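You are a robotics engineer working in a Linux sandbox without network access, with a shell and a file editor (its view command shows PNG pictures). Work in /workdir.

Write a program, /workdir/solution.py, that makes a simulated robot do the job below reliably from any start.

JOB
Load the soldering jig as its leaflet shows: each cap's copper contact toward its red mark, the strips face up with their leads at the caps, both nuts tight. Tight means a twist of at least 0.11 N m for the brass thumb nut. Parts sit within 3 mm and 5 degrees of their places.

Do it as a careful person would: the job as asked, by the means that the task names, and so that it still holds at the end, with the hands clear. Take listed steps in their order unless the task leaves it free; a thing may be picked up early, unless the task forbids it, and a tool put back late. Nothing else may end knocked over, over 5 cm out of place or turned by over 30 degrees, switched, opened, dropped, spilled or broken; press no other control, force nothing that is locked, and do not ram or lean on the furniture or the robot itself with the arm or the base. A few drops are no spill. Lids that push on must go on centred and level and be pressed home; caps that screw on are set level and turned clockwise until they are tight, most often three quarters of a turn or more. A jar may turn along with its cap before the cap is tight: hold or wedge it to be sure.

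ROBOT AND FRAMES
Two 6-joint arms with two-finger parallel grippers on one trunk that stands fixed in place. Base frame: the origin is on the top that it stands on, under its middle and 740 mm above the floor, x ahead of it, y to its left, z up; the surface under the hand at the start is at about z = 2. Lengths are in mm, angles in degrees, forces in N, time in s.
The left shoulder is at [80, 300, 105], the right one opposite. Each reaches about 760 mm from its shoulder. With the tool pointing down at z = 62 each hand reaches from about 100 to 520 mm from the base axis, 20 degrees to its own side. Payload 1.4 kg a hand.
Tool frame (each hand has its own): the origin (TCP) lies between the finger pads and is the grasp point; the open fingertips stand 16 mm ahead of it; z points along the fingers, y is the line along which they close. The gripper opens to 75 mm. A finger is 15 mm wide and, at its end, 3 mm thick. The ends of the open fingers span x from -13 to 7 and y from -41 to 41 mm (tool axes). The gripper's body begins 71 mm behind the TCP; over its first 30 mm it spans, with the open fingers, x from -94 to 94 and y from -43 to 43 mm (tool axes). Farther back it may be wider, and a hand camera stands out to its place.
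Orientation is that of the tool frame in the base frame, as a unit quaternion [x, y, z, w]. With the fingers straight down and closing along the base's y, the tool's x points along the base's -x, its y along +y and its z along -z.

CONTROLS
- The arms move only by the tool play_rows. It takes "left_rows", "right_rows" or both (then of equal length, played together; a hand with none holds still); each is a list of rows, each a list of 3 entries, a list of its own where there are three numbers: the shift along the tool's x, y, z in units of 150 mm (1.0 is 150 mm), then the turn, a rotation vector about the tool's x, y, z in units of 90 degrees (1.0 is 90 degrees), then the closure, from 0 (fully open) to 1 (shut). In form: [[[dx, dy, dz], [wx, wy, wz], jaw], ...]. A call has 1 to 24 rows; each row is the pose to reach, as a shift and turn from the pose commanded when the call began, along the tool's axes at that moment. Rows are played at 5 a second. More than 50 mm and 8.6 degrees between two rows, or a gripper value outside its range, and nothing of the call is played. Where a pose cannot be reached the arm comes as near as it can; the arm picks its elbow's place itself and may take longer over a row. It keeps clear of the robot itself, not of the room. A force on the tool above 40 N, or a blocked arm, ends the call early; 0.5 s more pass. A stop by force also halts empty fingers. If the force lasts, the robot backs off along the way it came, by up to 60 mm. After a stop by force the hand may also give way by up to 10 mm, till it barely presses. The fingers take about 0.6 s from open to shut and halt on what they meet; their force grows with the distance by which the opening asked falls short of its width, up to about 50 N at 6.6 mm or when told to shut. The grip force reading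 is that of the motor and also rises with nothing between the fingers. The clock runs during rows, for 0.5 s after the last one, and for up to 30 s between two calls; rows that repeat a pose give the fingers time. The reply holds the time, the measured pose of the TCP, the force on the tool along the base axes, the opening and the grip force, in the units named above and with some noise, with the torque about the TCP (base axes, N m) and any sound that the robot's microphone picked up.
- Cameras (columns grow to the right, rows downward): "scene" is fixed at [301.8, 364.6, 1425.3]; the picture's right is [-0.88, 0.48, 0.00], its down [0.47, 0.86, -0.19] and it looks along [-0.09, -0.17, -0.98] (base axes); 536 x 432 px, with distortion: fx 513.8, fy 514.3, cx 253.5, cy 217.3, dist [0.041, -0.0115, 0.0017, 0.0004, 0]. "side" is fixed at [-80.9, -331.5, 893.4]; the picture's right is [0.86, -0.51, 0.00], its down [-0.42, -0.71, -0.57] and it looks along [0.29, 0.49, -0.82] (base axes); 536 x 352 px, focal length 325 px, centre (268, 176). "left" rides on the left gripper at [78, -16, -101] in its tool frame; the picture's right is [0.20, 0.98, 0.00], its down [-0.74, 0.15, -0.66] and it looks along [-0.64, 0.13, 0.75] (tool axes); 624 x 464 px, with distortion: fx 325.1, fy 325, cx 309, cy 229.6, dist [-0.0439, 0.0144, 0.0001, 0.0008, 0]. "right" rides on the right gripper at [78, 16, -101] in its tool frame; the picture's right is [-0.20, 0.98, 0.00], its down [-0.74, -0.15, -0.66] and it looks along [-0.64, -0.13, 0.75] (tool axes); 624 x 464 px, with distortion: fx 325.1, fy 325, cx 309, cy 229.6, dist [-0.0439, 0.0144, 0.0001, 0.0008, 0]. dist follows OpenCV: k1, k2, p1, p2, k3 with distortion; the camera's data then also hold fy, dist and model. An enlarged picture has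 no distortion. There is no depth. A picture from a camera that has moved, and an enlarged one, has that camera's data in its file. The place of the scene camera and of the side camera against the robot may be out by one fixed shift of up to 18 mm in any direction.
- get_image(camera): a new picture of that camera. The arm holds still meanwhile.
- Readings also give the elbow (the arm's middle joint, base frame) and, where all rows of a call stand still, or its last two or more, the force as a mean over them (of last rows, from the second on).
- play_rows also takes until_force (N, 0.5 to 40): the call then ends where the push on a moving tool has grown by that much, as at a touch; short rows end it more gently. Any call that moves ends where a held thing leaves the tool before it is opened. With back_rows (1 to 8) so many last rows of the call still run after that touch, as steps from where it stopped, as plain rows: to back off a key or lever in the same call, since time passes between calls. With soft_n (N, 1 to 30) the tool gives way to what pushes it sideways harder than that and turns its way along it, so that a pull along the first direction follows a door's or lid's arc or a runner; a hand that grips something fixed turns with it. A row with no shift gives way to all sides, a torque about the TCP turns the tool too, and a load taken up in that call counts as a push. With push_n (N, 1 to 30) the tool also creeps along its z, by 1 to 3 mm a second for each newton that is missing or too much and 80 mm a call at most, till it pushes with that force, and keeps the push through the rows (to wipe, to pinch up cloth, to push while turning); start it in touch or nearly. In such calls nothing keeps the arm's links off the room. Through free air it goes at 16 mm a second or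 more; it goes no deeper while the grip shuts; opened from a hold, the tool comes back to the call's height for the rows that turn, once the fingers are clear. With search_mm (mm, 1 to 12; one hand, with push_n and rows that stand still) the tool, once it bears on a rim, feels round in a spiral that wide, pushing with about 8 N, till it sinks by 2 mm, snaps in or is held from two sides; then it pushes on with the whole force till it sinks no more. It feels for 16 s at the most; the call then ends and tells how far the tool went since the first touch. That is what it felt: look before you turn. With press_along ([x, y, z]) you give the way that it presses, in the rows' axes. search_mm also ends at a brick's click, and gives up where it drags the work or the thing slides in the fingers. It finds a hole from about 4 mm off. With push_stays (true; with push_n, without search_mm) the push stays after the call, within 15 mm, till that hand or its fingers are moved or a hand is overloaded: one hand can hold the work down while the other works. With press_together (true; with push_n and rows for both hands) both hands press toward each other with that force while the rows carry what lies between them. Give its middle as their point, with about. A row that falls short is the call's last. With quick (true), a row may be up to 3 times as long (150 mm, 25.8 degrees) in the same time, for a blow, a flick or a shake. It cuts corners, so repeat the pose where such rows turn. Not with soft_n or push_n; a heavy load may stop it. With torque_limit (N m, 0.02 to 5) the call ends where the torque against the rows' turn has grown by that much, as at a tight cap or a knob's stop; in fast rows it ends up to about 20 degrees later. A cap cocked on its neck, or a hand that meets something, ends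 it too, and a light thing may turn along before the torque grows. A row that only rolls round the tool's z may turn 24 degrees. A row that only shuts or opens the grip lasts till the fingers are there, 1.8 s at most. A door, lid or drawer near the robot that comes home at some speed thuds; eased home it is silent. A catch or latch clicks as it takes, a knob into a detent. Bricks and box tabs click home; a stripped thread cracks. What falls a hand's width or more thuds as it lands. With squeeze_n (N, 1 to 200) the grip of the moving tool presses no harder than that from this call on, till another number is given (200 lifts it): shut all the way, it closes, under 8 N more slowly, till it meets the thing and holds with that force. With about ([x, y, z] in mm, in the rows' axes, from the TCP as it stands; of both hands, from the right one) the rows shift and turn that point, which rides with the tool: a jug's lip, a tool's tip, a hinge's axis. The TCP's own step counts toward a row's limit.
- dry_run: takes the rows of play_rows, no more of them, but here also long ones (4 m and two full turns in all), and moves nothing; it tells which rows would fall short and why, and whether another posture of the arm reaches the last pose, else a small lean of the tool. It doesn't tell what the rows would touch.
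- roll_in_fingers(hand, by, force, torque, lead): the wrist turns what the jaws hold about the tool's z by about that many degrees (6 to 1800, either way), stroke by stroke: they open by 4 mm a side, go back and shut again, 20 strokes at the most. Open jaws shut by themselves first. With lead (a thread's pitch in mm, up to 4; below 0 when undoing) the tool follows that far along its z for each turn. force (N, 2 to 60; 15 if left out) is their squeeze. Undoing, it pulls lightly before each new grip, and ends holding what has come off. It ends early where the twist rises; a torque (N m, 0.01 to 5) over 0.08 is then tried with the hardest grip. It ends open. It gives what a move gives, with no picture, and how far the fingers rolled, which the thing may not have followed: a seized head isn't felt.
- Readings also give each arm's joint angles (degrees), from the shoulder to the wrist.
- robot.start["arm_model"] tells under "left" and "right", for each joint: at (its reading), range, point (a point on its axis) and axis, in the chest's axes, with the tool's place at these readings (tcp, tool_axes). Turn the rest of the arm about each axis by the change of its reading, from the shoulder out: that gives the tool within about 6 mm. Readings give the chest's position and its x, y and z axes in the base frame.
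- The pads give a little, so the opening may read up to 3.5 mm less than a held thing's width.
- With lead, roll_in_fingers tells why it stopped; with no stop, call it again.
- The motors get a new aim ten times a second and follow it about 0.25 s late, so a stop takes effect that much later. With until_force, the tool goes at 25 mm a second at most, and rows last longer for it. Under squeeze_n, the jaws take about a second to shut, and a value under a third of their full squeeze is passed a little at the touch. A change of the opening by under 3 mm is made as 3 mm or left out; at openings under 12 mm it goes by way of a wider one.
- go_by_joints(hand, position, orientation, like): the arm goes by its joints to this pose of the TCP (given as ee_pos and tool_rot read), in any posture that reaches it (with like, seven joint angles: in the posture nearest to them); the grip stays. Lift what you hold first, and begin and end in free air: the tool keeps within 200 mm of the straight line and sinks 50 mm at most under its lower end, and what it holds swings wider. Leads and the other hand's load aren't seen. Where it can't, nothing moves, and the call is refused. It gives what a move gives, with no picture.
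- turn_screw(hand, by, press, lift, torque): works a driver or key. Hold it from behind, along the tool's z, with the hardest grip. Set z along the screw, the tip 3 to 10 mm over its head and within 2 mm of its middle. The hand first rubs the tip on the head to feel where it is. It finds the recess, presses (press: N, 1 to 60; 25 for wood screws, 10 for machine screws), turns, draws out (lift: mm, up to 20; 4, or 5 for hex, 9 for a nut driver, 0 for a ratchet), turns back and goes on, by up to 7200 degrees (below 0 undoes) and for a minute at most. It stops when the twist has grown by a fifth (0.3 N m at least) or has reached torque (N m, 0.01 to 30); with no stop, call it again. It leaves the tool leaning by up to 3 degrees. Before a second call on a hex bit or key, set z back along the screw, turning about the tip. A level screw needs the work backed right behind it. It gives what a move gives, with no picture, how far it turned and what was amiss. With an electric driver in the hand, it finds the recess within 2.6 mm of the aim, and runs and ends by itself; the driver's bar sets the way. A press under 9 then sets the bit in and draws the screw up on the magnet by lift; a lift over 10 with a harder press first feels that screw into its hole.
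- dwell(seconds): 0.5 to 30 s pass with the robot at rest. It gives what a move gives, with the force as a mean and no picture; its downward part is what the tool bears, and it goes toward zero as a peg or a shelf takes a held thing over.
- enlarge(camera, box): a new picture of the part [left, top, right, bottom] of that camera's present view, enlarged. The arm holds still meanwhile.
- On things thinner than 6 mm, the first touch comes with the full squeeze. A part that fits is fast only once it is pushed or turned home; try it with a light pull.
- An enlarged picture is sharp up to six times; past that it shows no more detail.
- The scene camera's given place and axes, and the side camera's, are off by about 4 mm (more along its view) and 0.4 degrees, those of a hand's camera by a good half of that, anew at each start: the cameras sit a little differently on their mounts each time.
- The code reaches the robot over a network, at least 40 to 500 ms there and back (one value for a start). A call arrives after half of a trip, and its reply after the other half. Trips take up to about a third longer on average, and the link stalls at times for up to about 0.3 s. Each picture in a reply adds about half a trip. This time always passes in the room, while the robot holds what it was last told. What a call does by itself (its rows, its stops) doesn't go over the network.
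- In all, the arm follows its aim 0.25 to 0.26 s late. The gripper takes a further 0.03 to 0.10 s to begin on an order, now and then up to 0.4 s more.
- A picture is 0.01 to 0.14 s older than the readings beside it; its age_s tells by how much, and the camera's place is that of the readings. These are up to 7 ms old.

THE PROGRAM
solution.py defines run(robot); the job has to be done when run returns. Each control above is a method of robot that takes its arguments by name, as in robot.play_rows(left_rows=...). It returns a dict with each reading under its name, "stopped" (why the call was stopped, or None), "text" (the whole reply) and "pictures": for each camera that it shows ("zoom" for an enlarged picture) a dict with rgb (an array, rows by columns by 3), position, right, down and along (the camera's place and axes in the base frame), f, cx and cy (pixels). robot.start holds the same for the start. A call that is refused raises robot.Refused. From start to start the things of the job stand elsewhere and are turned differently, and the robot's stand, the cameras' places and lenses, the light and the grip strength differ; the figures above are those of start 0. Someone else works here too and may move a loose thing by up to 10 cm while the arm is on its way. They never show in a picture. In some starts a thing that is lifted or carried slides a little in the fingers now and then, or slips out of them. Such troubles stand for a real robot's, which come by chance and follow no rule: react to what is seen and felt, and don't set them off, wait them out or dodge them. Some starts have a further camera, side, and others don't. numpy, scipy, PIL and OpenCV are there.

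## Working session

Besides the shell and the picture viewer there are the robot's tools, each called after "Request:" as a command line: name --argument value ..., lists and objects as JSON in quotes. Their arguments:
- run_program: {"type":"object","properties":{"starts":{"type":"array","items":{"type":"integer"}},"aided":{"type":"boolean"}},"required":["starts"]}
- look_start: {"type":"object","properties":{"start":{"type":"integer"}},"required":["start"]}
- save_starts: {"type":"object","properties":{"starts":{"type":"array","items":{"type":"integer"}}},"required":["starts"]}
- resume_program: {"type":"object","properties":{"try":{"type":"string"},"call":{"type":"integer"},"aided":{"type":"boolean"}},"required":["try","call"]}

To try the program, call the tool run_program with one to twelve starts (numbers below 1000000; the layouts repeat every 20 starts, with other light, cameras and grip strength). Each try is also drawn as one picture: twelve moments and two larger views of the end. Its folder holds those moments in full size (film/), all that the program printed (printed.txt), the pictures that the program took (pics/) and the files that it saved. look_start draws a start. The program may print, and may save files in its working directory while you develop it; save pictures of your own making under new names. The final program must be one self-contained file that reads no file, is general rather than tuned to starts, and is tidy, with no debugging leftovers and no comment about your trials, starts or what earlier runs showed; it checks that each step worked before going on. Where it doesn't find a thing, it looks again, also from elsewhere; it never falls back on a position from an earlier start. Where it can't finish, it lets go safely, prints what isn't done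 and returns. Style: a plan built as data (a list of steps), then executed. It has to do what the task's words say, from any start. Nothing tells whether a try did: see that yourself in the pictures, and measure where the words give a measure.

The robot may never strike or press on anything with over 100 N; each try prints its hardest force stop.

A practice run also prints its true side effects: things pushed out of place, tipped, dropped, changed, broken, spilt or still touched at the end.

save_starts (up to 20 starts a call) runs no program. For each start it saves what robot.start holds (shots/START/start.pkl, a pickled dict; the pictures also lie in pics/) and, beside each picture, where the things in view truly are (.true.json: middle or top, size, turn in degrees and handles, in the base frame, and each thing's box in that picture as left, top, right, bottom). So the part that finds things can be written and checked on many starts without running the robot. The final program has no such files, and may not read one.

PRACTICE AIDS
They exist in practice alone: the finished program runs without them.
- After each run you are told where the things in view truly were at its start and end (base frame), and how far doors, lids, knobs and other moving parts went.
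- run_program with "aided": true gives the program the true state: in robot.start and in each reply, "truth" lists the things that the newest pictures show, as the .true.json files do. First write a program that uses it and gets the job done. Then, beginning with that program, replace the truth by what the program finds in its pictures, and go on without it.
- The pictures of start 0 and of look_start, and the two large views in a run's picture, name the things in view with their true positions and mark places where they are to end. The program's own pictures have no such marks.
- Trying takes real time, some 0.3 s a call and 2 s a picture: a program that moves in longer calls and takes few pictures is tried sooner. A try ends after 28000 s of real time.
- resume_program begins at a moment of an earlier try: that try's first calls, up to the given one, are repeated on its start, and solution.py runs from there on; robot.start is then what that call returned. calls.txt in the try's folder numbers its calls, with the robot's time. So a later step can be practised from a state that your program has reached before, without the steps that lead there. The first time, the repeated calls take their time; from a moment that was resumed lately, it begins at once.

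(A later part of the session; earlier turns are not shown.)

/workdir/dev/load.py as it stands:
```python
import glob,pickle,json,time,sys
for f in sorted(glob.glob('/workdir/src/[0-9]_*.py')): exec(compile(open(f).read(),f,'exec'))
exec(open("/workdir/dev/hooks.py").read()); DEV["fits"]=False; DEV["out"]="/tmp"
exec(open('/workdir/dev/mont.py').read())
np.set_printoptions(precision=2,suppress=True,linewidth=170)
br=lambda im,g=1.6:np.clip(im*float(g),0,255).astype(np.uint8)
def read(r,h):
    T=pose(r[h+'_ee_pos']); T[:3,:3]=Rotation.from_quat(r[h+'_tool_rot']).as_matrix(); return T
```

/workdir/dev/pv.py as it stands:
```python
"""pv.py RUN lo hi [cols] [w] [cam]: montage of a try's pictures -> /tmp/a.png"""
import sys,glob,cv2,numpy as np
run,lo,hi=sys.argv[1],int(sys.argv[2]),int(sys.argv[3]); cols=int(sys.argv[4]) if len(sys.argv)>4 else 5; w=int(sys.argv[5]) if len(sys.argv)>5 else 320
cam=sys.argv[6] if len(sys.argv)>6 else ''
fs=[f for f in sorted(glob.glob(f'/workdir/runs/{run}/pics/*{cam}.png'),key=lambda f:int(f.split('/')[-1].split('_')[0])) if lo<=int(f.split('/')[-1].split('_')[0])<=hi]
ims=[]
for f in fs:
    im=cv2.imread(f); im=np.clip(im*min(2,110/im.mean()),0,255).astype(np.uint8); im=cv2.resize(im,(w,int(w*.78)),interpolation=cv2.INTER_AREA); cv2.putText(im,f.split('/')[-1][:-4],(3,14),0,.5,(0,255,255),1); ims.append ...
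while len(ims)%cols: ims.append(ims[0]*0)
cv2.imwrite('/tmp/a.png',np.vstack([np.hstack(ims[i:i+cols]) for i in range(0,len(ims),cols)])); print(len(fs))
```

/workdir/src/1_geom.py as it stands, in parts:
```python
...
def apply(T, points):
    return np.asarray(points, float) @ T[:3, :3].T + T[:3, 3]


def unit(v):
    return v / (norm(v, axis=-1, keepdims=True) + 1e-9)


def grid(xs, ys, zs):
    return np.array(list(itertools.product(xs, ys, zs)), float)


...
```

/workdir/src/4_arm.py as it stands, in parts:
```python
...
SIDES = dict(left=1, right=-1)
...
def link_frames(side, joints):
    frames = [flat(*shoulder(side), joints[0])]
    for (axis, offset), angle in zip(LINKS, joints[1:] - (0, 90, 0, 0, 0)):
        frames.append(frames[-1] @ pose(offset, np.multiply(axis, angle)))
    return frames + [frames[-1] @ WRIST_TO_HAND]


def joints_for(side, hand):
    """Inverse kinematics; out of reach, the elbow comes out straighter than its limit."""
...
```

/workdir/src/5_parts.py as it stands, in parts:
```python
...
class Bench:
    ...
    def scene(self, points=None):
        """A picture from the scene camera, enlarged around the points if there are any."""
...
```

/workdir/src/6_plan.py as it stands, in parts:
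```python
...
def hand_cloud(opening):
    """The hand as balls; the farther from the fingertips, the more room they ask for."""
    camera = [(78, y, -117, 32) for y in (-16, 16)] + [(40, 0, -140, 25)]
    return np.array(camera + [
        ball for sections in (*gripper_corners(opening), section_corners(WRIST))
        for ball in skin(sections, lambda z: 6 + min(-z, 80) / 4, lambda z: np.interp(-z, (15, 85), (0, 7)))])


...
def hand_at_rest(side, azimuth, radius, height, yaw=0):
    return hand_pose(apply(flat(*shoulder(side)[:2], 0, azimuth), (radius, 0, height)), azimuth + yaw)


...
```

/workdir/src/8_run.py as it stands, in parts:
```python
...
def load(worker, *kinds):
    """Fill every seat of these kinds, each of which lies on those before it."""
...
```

View /workdir/runs/036_start40/film.png

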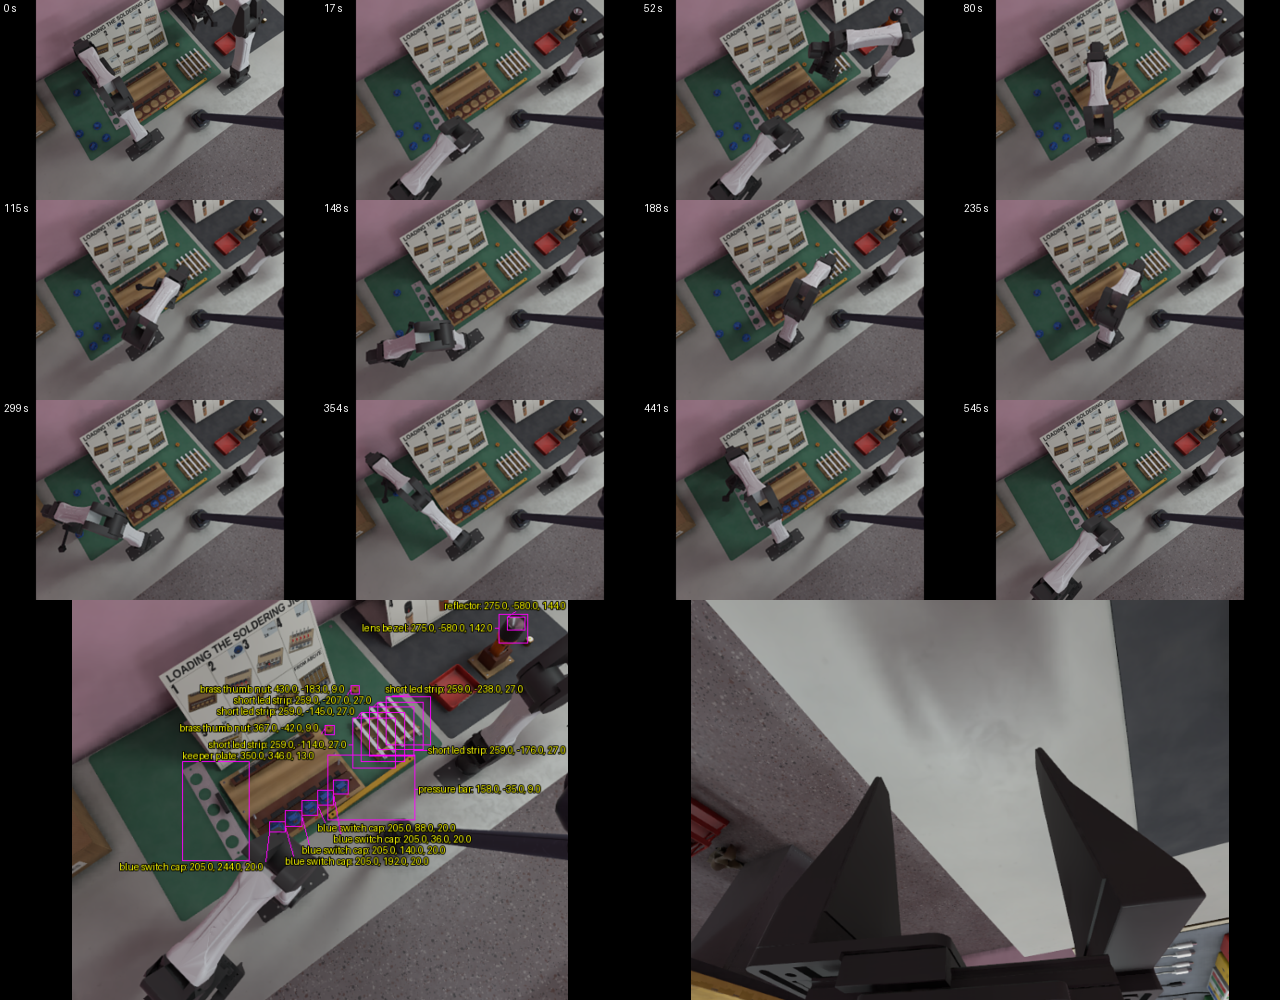

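```bash
cd /workdir && ls runs/036_start40/pics/*.png | sed 's/.*\///' | sort -n | tail -45 | tr '\n' ' '; python3 - <<'EOF'
import glob,json
for r in ('036_start41','036_start40','036_start43','036_start44'):
    fs=sorted(glob.glob(f'/workdir/runs/{r}/pics/*zoom.json'),key=lambda f:int(f.split('/')[-1].split('_')[0]))
    print(r,[int(f.split('/')[-1].split('_')[0]) for f in fs if json.load(open(f))['position'][2]>800][-60:])
EOF
```

```text
254_zoom.png 255_zoom.png 257_zoom.png 258_zoom.png 259_zoom.png 260_zoom.png 261_zoom.png 262_zoom.png 263_zoom.png 264_zoom.png 265_zoom.png 266_zoom.png 267_zoom.png 268_zoom.png 269_zoom.png 270_zoom.png 271_zoom.png 272_zoom.png 273_zoom.png 274_zoom.png 275_zoom.png 276_zoom.png 277_zoom.png 278_left.png 279_right.png 284_left.png 292_right.png 300_left.png 301_zoom.png 302_zoom.png 303_zoom.png 306_left.png 307_zoom.png 308_zoom.png 314_left.png 317_left.png 321_left.png 322_zoom.png 323_zoom.png 331_right.png 338_left.png 343_left.png 344_zoom.png 347_left.png 351_left.png 036_start41 [481, 482, 483, 484, 485, 486, 487, 488, 489, 490, 491, 492, 493, 494, 495, 496, 509, 510, 511, 512, 513, 514, 515, 516, 517, 518, 519, 520, 521, 523, 524, 525, 526, 527, 528, 529, 530, 531, 532, 563, 564, 565, 566, 567, 568, 569, 570, 571, 572, 573, 574, 575, 576, 577, 578, 579, 580, 581, 582, 583]
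036_start40 [22, 23, 24, 25, 26, 27, 29, 30, 31, 32, 33, 34, 35, 83, 84, 85, 86, 87, 88, 89, 90, 91, 92, 93, 94, 95, 96, 98, 99, 100, 101, 102, 103, 104, 105, 253, 254, 255, 257, 258, 259, 260, 261, 262, 263, 264, 265, 266, 267, 268, 269, 270, 271, 272, 273, 274, 275, 276, 277, 301]
036_start43 [578, 579, 580, 581, 582, 583, 584, 585, 586, 587, 588, 589, 590, 591, 667, 668, 669, 670, 671, 672, 673, 674, 675, 676, 677, 678, 679, 680, 681, 682, 683, 684, 685, 686, 687, 688, 689, 690, 748, 749, 750, 751, 752, 753, 754, 755, 756, 757, 758, 759, 760, 761, 762, 763, 764, 765, 766, 767, 768, 769]
036_start44 [99, 100, 167, 168, 169, 170, 171, 172, 173, 174, 175, 176, 177, 179, 180, 181, 182, 183, 184, 185, 228, 229, 230, 231, 232, 233, 234, 235, 236, 238, 239, 240, 241, 242, 243, 244, 245, 246, 247, 327, 328, 329, 330, 331, 332, 333, 334, 335, 336, 337, 338, 339, 340, 341, 342, 343, 344, 345, 347, 348]
```

```bash
cd /workdir && python3 dev/pv.py 036_start40 253 277 6 260 zoom; cp /tmp/a.png /tmp/a40.png; python3 dev/pv.py 036_start44 327 352 6 260 zoom; cp /tmp/a.png /tmp/a44.png; python3 dev/pv.py 036_start43 748 772 6 260 zoom; cp /tmp/a.png /tmp/a43.png;  python3 dev/pv.py 036_start41 563 585 6 260 zoom; cp /tmp/a.png /tmp/a41.png
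```

```text
24
21
22
21
```

View /tmp/a40.png

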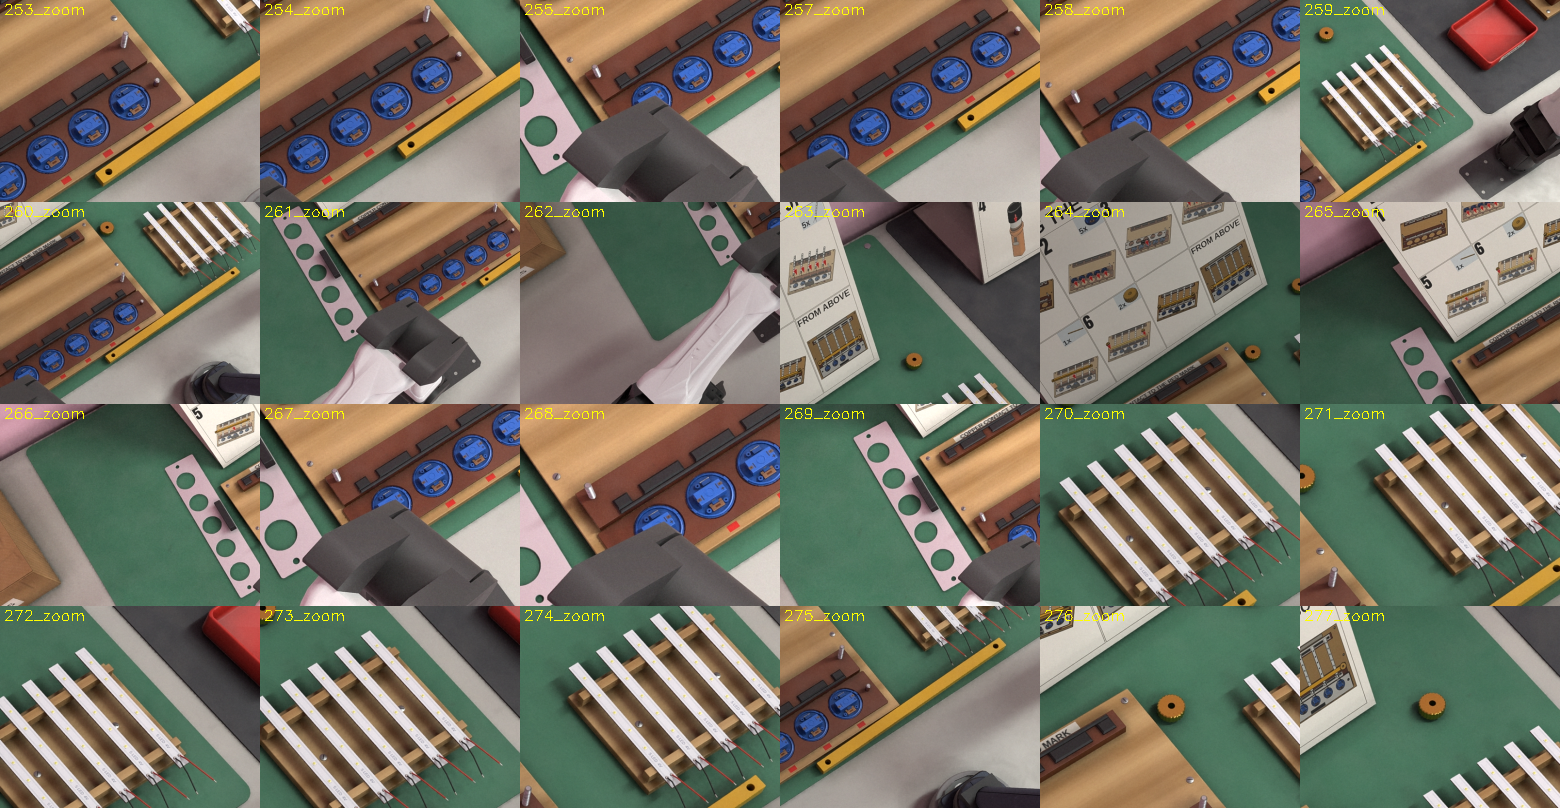

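View /tmp/a44.png

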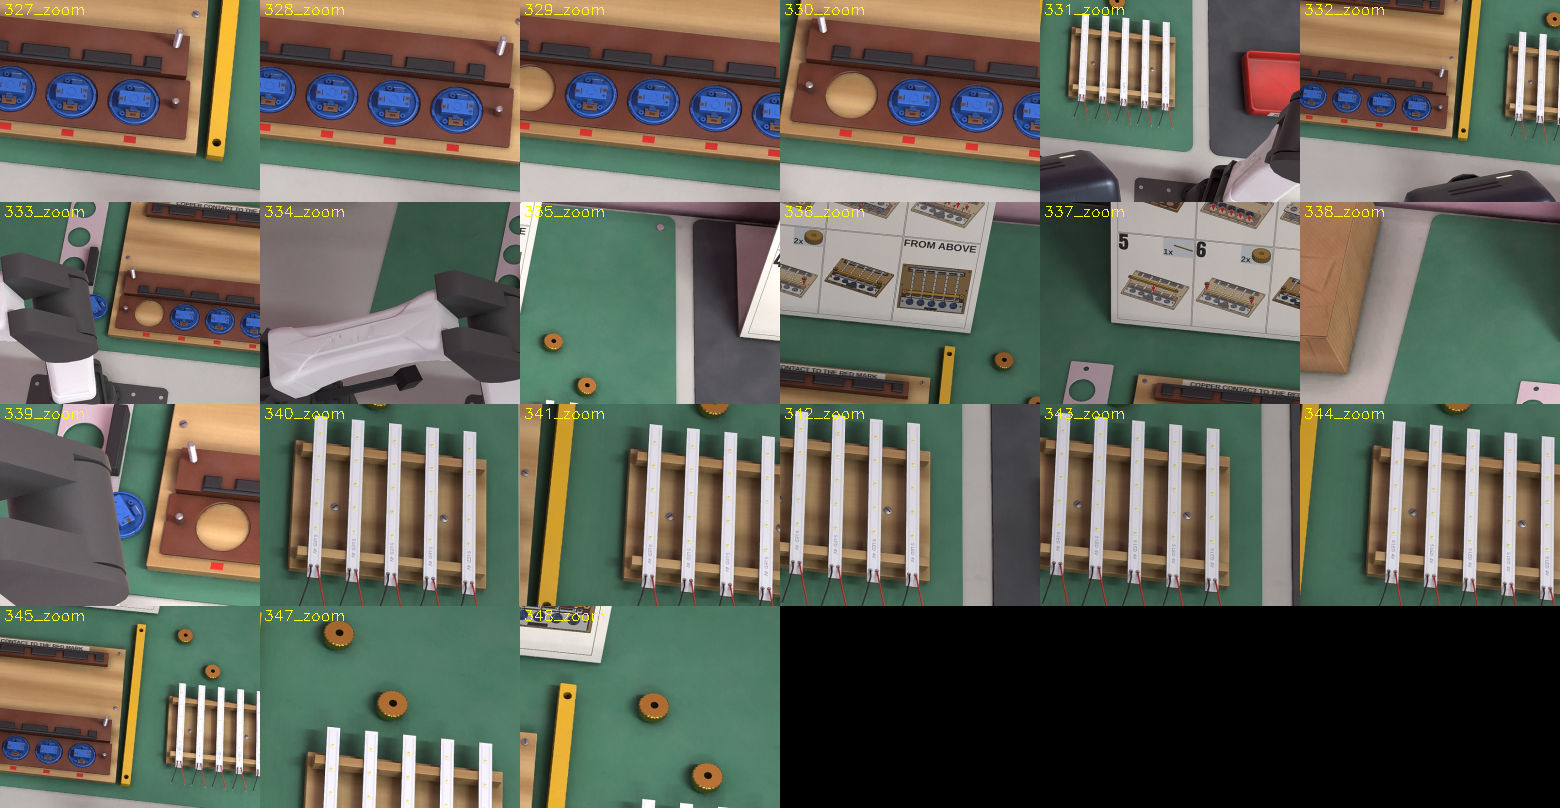

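View /tmp/a43.png

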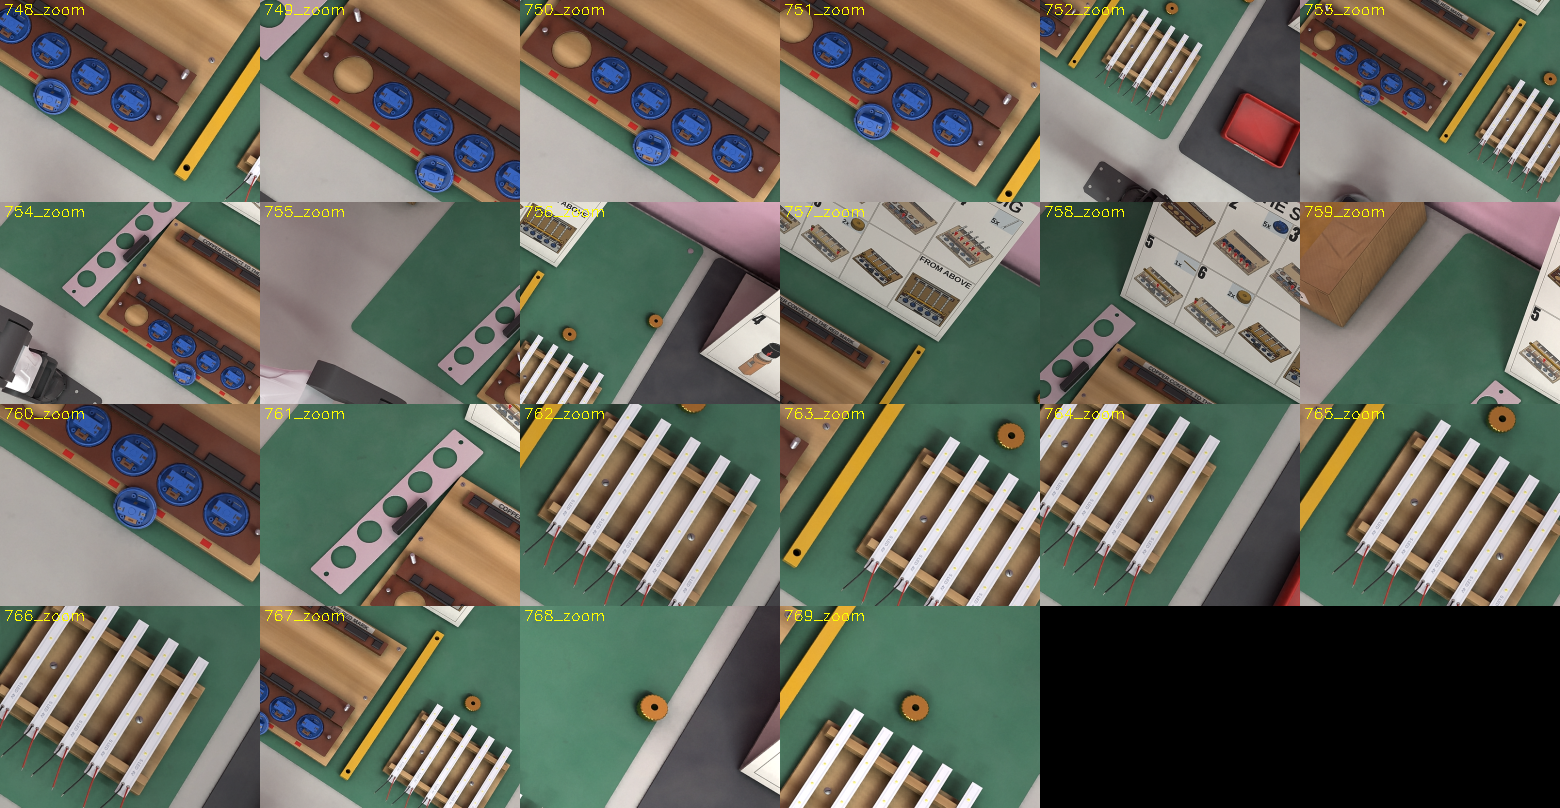

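View /tmp/a41.png

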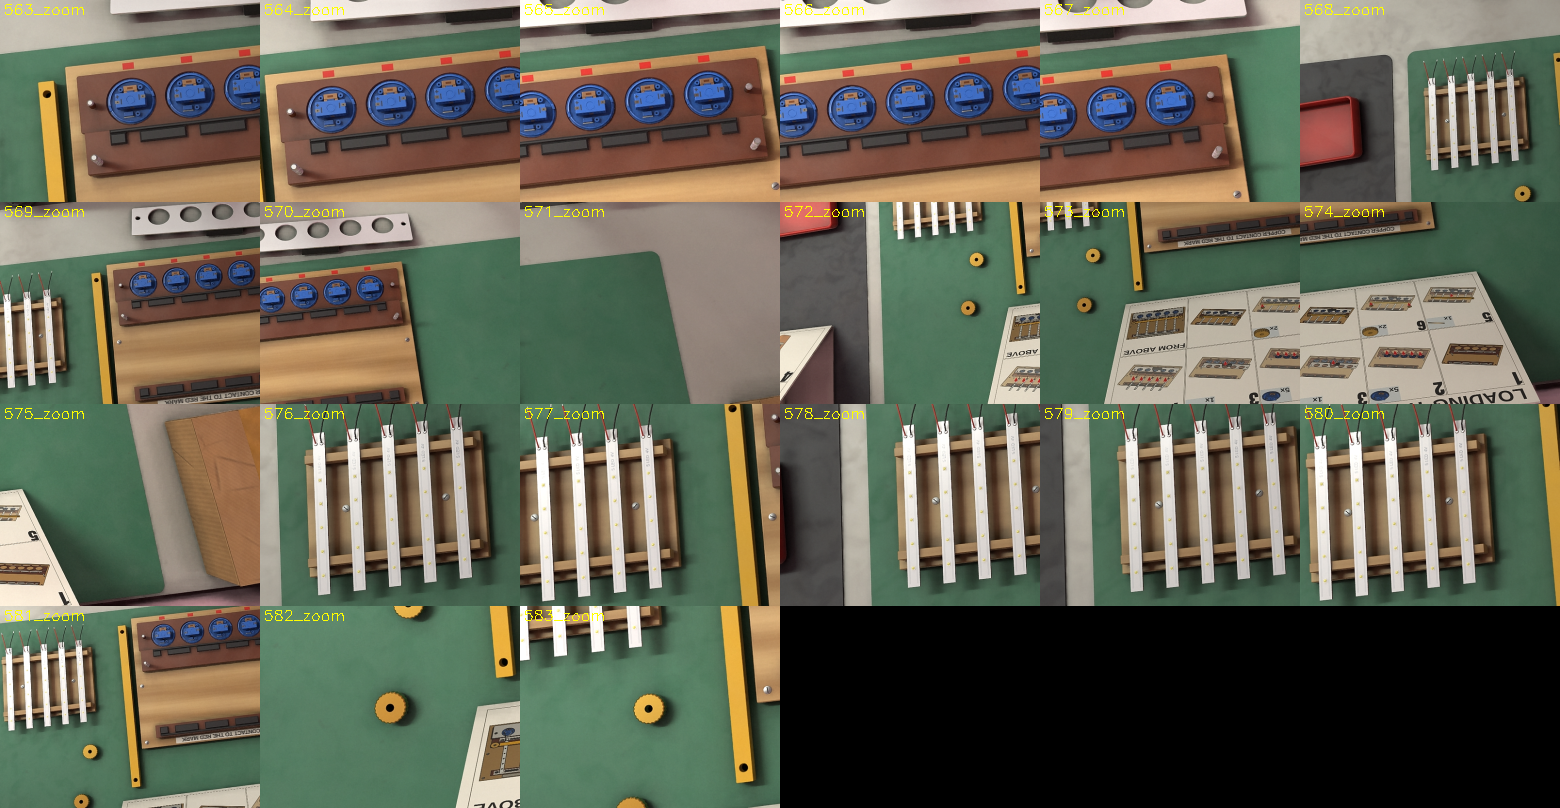

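```bash
cd /workdir && for d in runs/02[3-9]* runs/03*; do if [ -f $d/notes.txt ]; then n=$(grep -c '\] move ' $d/notes.txt); t=$(grep 'TROUBLE' $d/notes.txt | sed 's/.*TROUBLE //; s/the \(left\|right\) arm stopped: stopped in//; s/; the commanded.*//; s/(.* hand): the held thing//' | cut -c1-50 | tr '\n' '|'); echo "${d#runs/} moves=$n $t"; fi; done | cut -c1-260; python3 - <<'EOF'
import glob,json
import numpy as np
P=np.array([json.load(open(f))['position'] for f in sorted(glob.glob('/workdir/runs/*/pics/000_scene.json'))+glob.glob('/workdir/shots/*/pics/*scene.json')]); P=np.unique(P.round(),axis=0)
print(len(P),P.min(0),P.max(0)); print(P[np.argsort(P[:,0])][:12])
EOF
```

```text
023_start0 moves=1 
024_start0 moves=1 
025_start0 moves=0 
026_start0 moves=14 cap  row 5  left the tool|keeper plate the fingers met something beside the |strip  row 5 (right hand): the force on the tool p|strip the strip is not where it was|
026_start1 moves=17 cap the fingers met something beside the cap|keeper plate the fingers met something beside the |
026_start3 moves=18 
026_start4 moves=29 strip the strip is not where it was|strip the strip is not where it was|strip the strip is not where it was|strip the strip is not where it was|strip the strip is not where it was|strip the strip is not where it was|strip the strip is not w
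027_start0 moves=14 nut  row 4  left the tool|nut  row 1  left the tool|nut the fingers missed the nut|
027_start10 moves=18 nut the nut is not where it was|nut a nut does not get tight|nut a nut does not get tight|nut a nut does not get tight|
027_start14 moves=25 cap the jig was not felt where it was seen|cap the jig was not felt where it was seen|cap the cap is not where it was|cap the cap is not where it was|cap the jig was not felt where it was seen|cap the cap is not where it was|cap the cap is
027_start16 moves=29 nut the nut is not where it was|nut the nut is not where it was|nut the nut is not where it was|nut the nut is not where it was|nut the nut is not where it was|nut the nut is not where it was|nut the fingers met something beside the nut|nu
027_start17 moves=31 strip the jig was not felt where it was seen|strip the jig was not felt where it was seen|strip the jig was not felt where it was seen|strip the jig was not felt where it was seen|strip the jig was not felt where it was seen|strip the jig 
027_start2 moves=0 
027_start4 moves=15 nut a nut does not get tight|
027_start5 moves=17 cap  row 6  left the tool|cap the cap is not where it was|nut the fingers missed the nut|nut the fingers missed the nut|nut the fingers missed the nut|
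027_start7 moves=0 
027_start8 moves=18 nut the right arm has no clear way|nut the right arm has no clear way|nut  row 1  left the tool|nut  row 1  left the tool|nut  row 1  left the tool|
028_start0 moves=17 keeper plate  row 4  left the tool|strip the jig was not felt where it was seen|strip the jig was not felt where it was seen|
028_start1 moves=14 
028_start10 moves=16 
028_start14 moves=19 pressure bar a pose is out of the right arm's reac|
028_start16 moves=19 strip the jig was not felt where it was seen|strip the left arm stopped: out of reach|nut the nut is not where it was|
028_start17 moves=20 
028_start19 moves=17 cap the cap is not where it was|
028_start2 moves=17 
028_start3 moves=17 nut a nut does not come down on the bar|
028_start5 moves=15 
028_start7 moves=16 
028_start8 moves=17 
029_start19 moves=7 
030_start16 moves=0 cap turned -17.0|cap turned -17.04|cap turned -16.98|
031_start16 moves=6 cap turned -16.94|nut the nut is not where it was|nut  row 8  left the tool|
032_start23 moves=18 cap the cap is not where it was|nut  row 5  left the tool|
032_start24 moves=15 
032_start26 moves=14 
032_start29 moves=15 nut  row 10  left the tool|
032_start31 moves=16 pressure bar the pressure bar did not go into its |
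032_start32 moves=19 cap the cap is not where it was|keeper plate  row 4  left the tool|cap turned -4.62|nut  row 6  left the tool|
032_start33 moves=15 
032_start34 moves=18 
032_start35 moves=16 
032_start36 moves=20 
032_start38 moves=15 
032_start39 moves=17 cap the cap is not where it was|
033_start29 moves=21 nut the nut finds no thread, so it is upside down|nut  row 9  left the tool|nut the nut finds no thread, so it is upside down|upturned nut the left arm stopped: out of reach|upturned nut the left arm stopped: out of reach|upturned nut the 
034_start29 moves=9 nut on its rim the nut on its rim is not where it |nut on its rim the nut on its rim is not where it |nut on its rim the nut on its rim is not where it |nut on its rim the nut on its rim is not where it |nut on its rim the nut on its rim is
035_start29 moves=3 
45 [-274. -141. 1025.] [ 596.  558. 1461.]
[[-274.   94. 1340.]
 [-175.  159. 1416.]
 [-168.  268. 1351.]
 [-150.  316. 1350.]
 [-149.  164. 1355.]
 [-124.  275. 1421.]
 [ -89.  385. 1376.]
 [ -56.  332. 1025.]
 [ -15.  253. 1052.]
 [ -14.  153. 1098.]
 [  -8.  -84. 1049.]
 [  -6.   -3. 1066.]]
```

```bash
cd /workdir && cat > /tmp/w/park.py <<'EOF'
exec(open('dev/load.py').read())
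cams=[]
for f in sorted(glob.glob('/workdir/runs/03[26]*/pics/000_scene.json'))+glob.glob('/workdir/runs/028*/pics/000_scene.json')+glob.glob('/workdir/shots/*/pics/*scene.json'):
    cams.append(json.load(open(f))['position'])
cams=np.unique(np.round(cams),axis=0); print(len(cams))
pts=grid(range(140,560,15),range(-400,640,15),[10])
for az,r,h in [(105,200,130),(105,280,130),(125,280,130),(140,280,130),(140,330,130),(125,330,110),(140,240,130)]:
    balls=[]
    for side in SIDES:
        q=joints_for(side,hand_at_rest(side,az*SIDES[side],r,h)); F=link_frames(side,q)
        P=[T[:3,3] for T in F]
        balls+=[(*p,50) for p in np.linspace(P[1],P[2],6)]+[(*P[2],75)]+[(*p,55) for p in np.linspace(P[2],P[3],6)]
        hc=hand_cloud(75)[::10]; balls+=list(np.c_[apply(F[-1],hc[:,:3]),hc[:,3]+10])
    B=np.array(balls); out=[]
    for c in cams:
        d=unit(pts-c); v=B[:,:3]-c; dist=norm(v[None]-(d@v.T)[...,None]*d[:,None],axis=2)
        hid=(dist<B[:,3]).any(1); out.append((hid.sum(),pts[hid,0].max() if hid.any() else 0))
    out=np.array(out); print(az,r,h,q.round(),'elbow',P[2].round(),'hidden mean',out[:,0].mean().round(1),'max',out[:,0].max(),'n>0',(out[:,0]>0).sum(),'xmax',out[:,1].max(),'extent',(B[:,:3]-B[:,3:]).min(0).round(),(B[:,:3]+B[:,3:]).max(0).round())
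EOF
OPENBLAS_NUM_THREADS=1 python3 /tmp/w/park.py; python3 - <<'EOF'
import glob,cv2,numpy as np
fs=sorted(glob.glob('/workdir/runs/03[26]*/pics/011_scene.png'))[:24]
ims=[cv2.resize(cv2.imread(f),(268,216),interpolation=cv2.INTER_AREA) for f in fs]
ims=[np.clip(i*(110/i.mean()),0,255).astype(np.uint8) for i in ims]
while len(ims)%6: ims.append(ims[0]*0)
cv2.imwrite('/tmp/a.png',np.vstack([np.hstack(ims[i:i+6]) for i in range(0,len(ims),6)]))
EOF
```

```text
44
105 200 130 [-105.   -6.  105.   81.   -0.   -0.] elbow [  62. -293.  368.] hidden mean 39.5 max 243.0 n>0 21 xmax 290.0 extent [ -97. -615.   55.] [137. 609. 443.]
105 280 130 [-105.   12.   87.   81.   -0.   -0.] elbow [  41. -370.  364.] hidden mean 16.5 max 135.0 n>0 18 xmax 260.0 extent [-118. -693.   55.] [116. 686. 441.]
125 280 130 [-125.   12.   87.   81.   -0.   -0.] elbow [  18. -360.  364.] hidden mean 6.1 max 79.0 n>0 12 xmax 230.0 extent [-219. -653.   55.] [ 99. 643. 441.]
140 280 130 [-140.   12.   87.   81.    0.    0.] elbow [   4. -347.  364.] hidden mean 3.0 max 56.0 n>0 7 xmax 200.0 extent [-276. -600.   55.] [ 95. 587. 441.]
140 330 130 [-140.   23.   71.   85.    0.   -0.] elbow [ -36. -380.  347.] hidden mean 0.2 max 7.0 n>0 1 xmax 140.0 extent [-314. -632.   55.] [ 95. 619. 441.]
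125 330 110 [-125.   23.   77.   80.   -0.   -0.] elbow [ -10. -400.  348.] hidden mean 0.9 max 32.0 n>0 3 xmax 185.0 extent [-248. -693.   55.] [ 99. 684. 423.]
140 240 130 [-140.    3.   97.   80.    0.    0.] elbow [  35. -321.  369.] hidden mean 13.6 max 111.0 n>0 18 xmax 245.0 extent [-245. -574.   55.] [110. 561. 444.]
```

View /tmp/a.png

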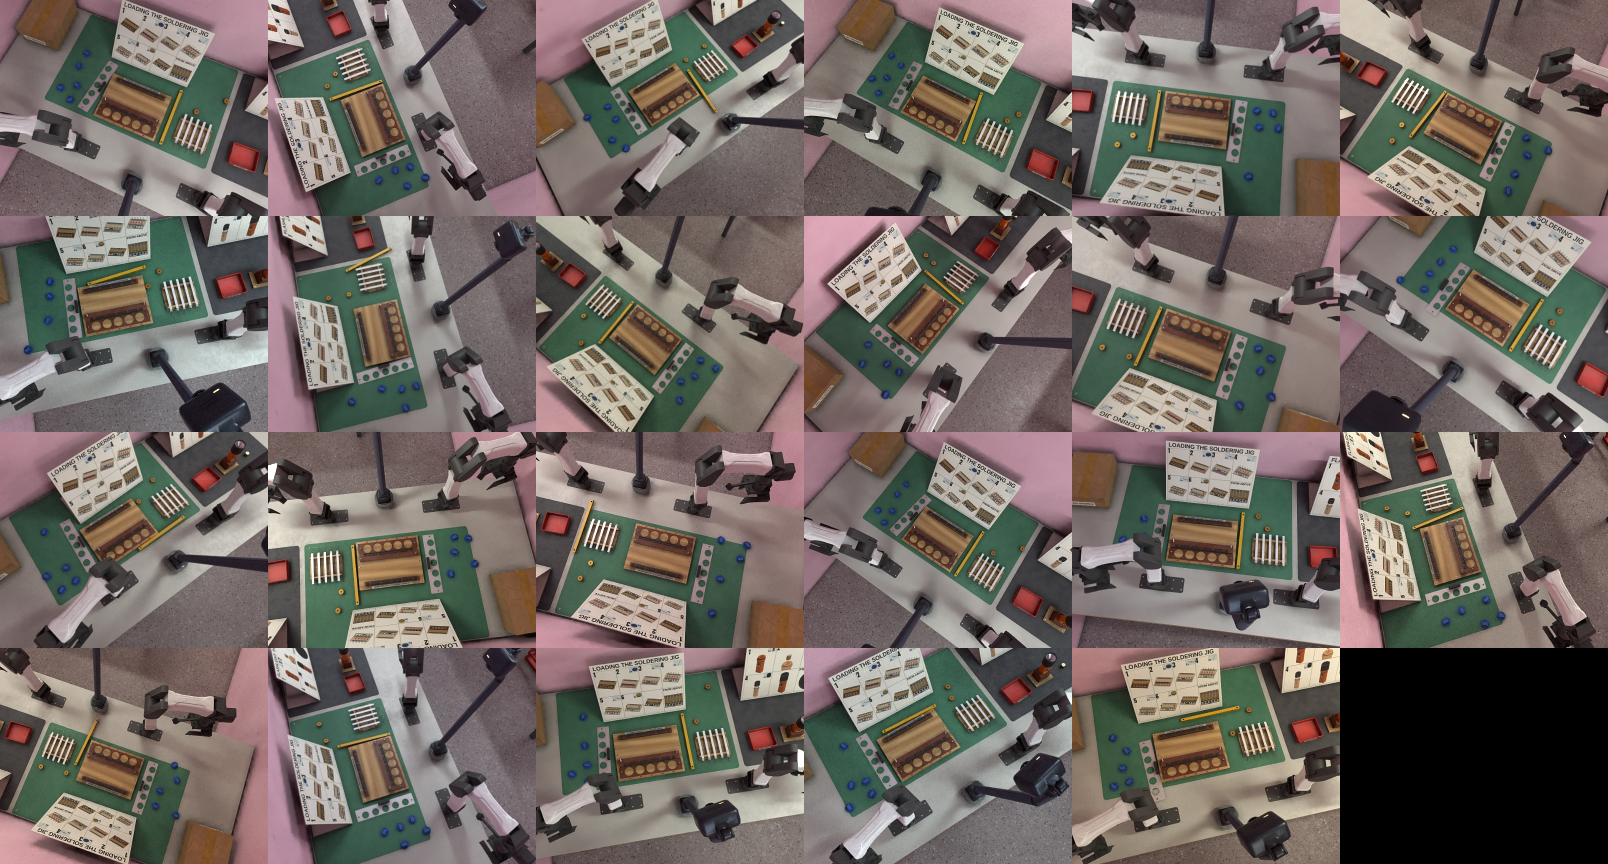

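```bash
cd /workdir && python3 - <<'EOF'
import glob,cv2,numpy as np,json
fs=sorted(glob.glob('/workdir/runs/03[26]*/pics/011_scene.png'))[:24]
ims=[]
for i in (5,9):
    f=fs[i]; print(f,json.load(open(f[:-3]+'json')))
    d=f.rsplit('/',1)[0]
    for g in (f,d+'/004_left.png',d+'/009_right.png'):
        im=cv2.resize(cv2.imread(g),(536,432)); ims.append(np.clip(im*(110/im.mean()),0,255).astype(np.uint8))
cv2.imwrite('/tmp/a.png',np.vstack([np.hstack(ims[i:i+3]) for i in range(0,len(ims),3)]))
EOF
```

```text
/workdir/runs/032_start32/pics/011_scene.png {'position': [497.9, 198.7, 1061.3], 'right': [-0.4709, 0.8822, 0.0], 'down': [0.8522, 0.4549, -0.2585], 'along': [-0.2281, -0.1217, -0.966], 'f': 424.5, 'cx': 253.5, 'cy': 217.3, 'fy': 424.8, 'dist': [0.041, -0.0115, 0.0017, 0.0004, 0], 'model': 'radial', 'age_s': 0.072}
/workdir/runs/032_start36/pics/011_scene.png {'position': [96.2, 334.7, 1067.4], 'right': [-0.7746, -0.6324, 0.0], 'down': [-0.6085, 0.7453, -0.2726], 'along': [0.1724, -0.2112, -0.9621], 'f': 404.8, 'cx': 253.5, 'cy': 217.3, 'fy': 405.2, 'dist': [0.041, -0.0115, 0.0017, 0.0004, 0], 'model': 'radial', 'age_s': 0.047}
```

View /tmp/a.png

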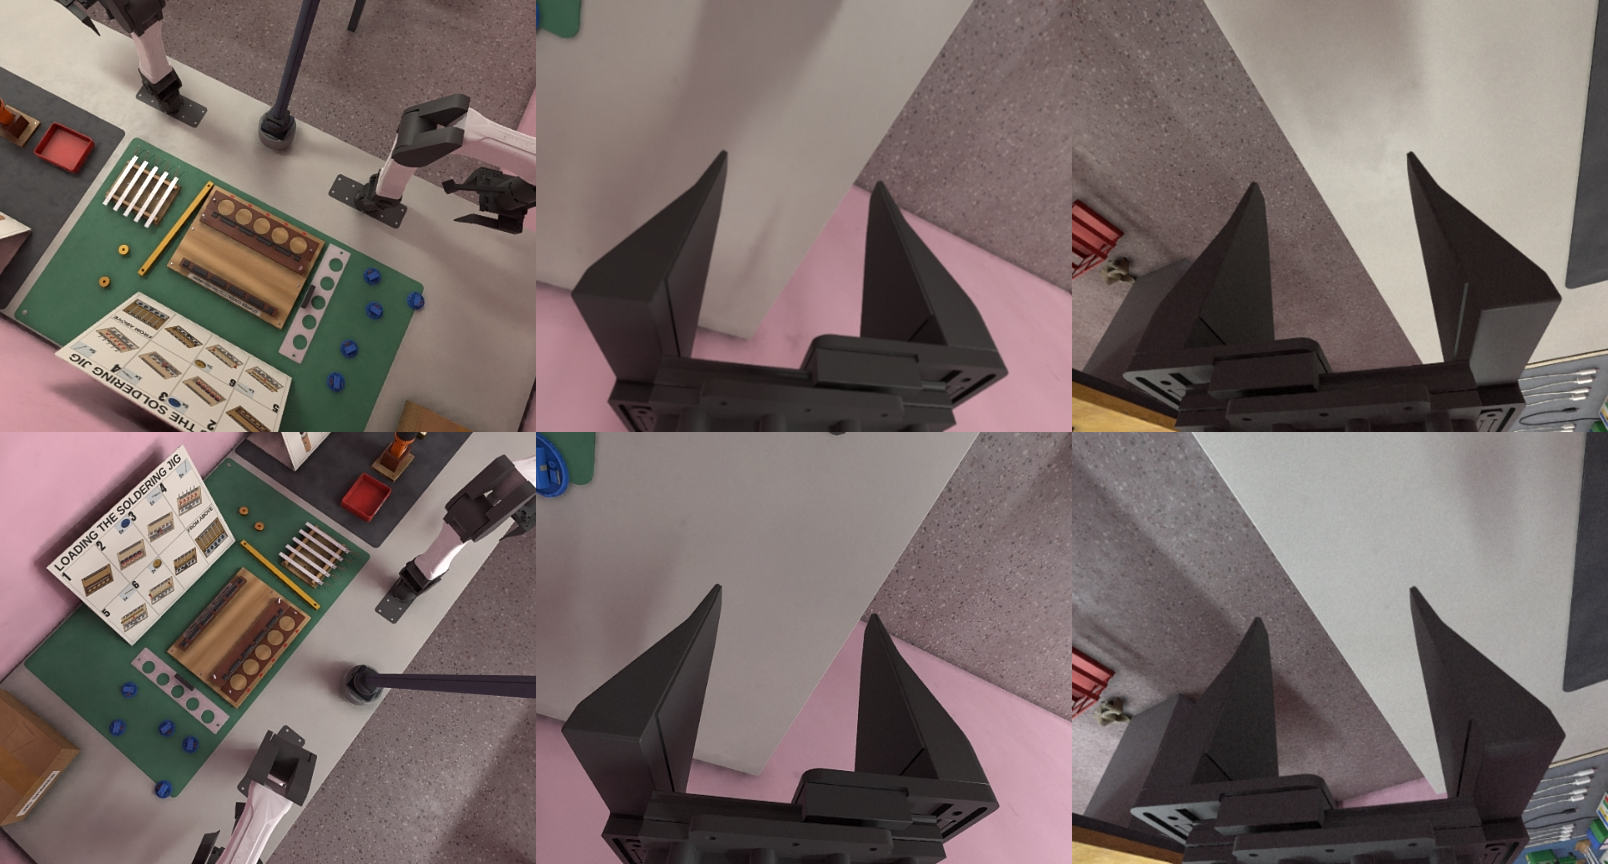

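```bash
cd /workdir && python3 - <<'EOF'
import cv2,numpy as np,json
d='/workdir/runs/036_start42/pics/'
j=json.load(open(d+'009_right.json')); print(j)
im=cv2.imread(d+'009_right.png'); im=np.clip(im*(130/im.mean()),0,255).astype(np.uint8); im=cv2.resize(im,None,fx=2,fy=2)
R=np.array([j['right'],j['down'],j['along']])
for z,col in((-740,(0,255,0)),(0,(0,255,255))):
  for x in range(-1200,200,200):
    for y in range(-1800,-300,200):
        p=R@(np.array([x,y,z])-j['position'])
        if p[2]>50:
            u,v=2*(p[:2]/p[2]*j['f']+(j['cx'],j['cy']))
            if 0<u<1248 and 0<v<928: cv2.circle(im,(int(u),int(v)),3,col,-1); cv2.putText(im,f'{x//100},{y//100}',(int(u)+3,int(v)),0,.4,col,1)
cv2.imwrite('/tmp/a.png',im)
EOF
```

```text
{'position': [43.1, -420.5, 244.9], 'right': [0.8989, -0.438, -0.0115], 'down': [-0.3207, -0.6753, 0.6641], 'along': [-0.2986, -0.5933, -0.7475], 'f': 325.1, 'cx': 309.0, 'cy': 229.6, 'fy': 325.0, 'dist': [-0.0439, 0.0144, 0.0001, 0.0008, 0], 'model': 'radial', 'age_s': 0.082}
```

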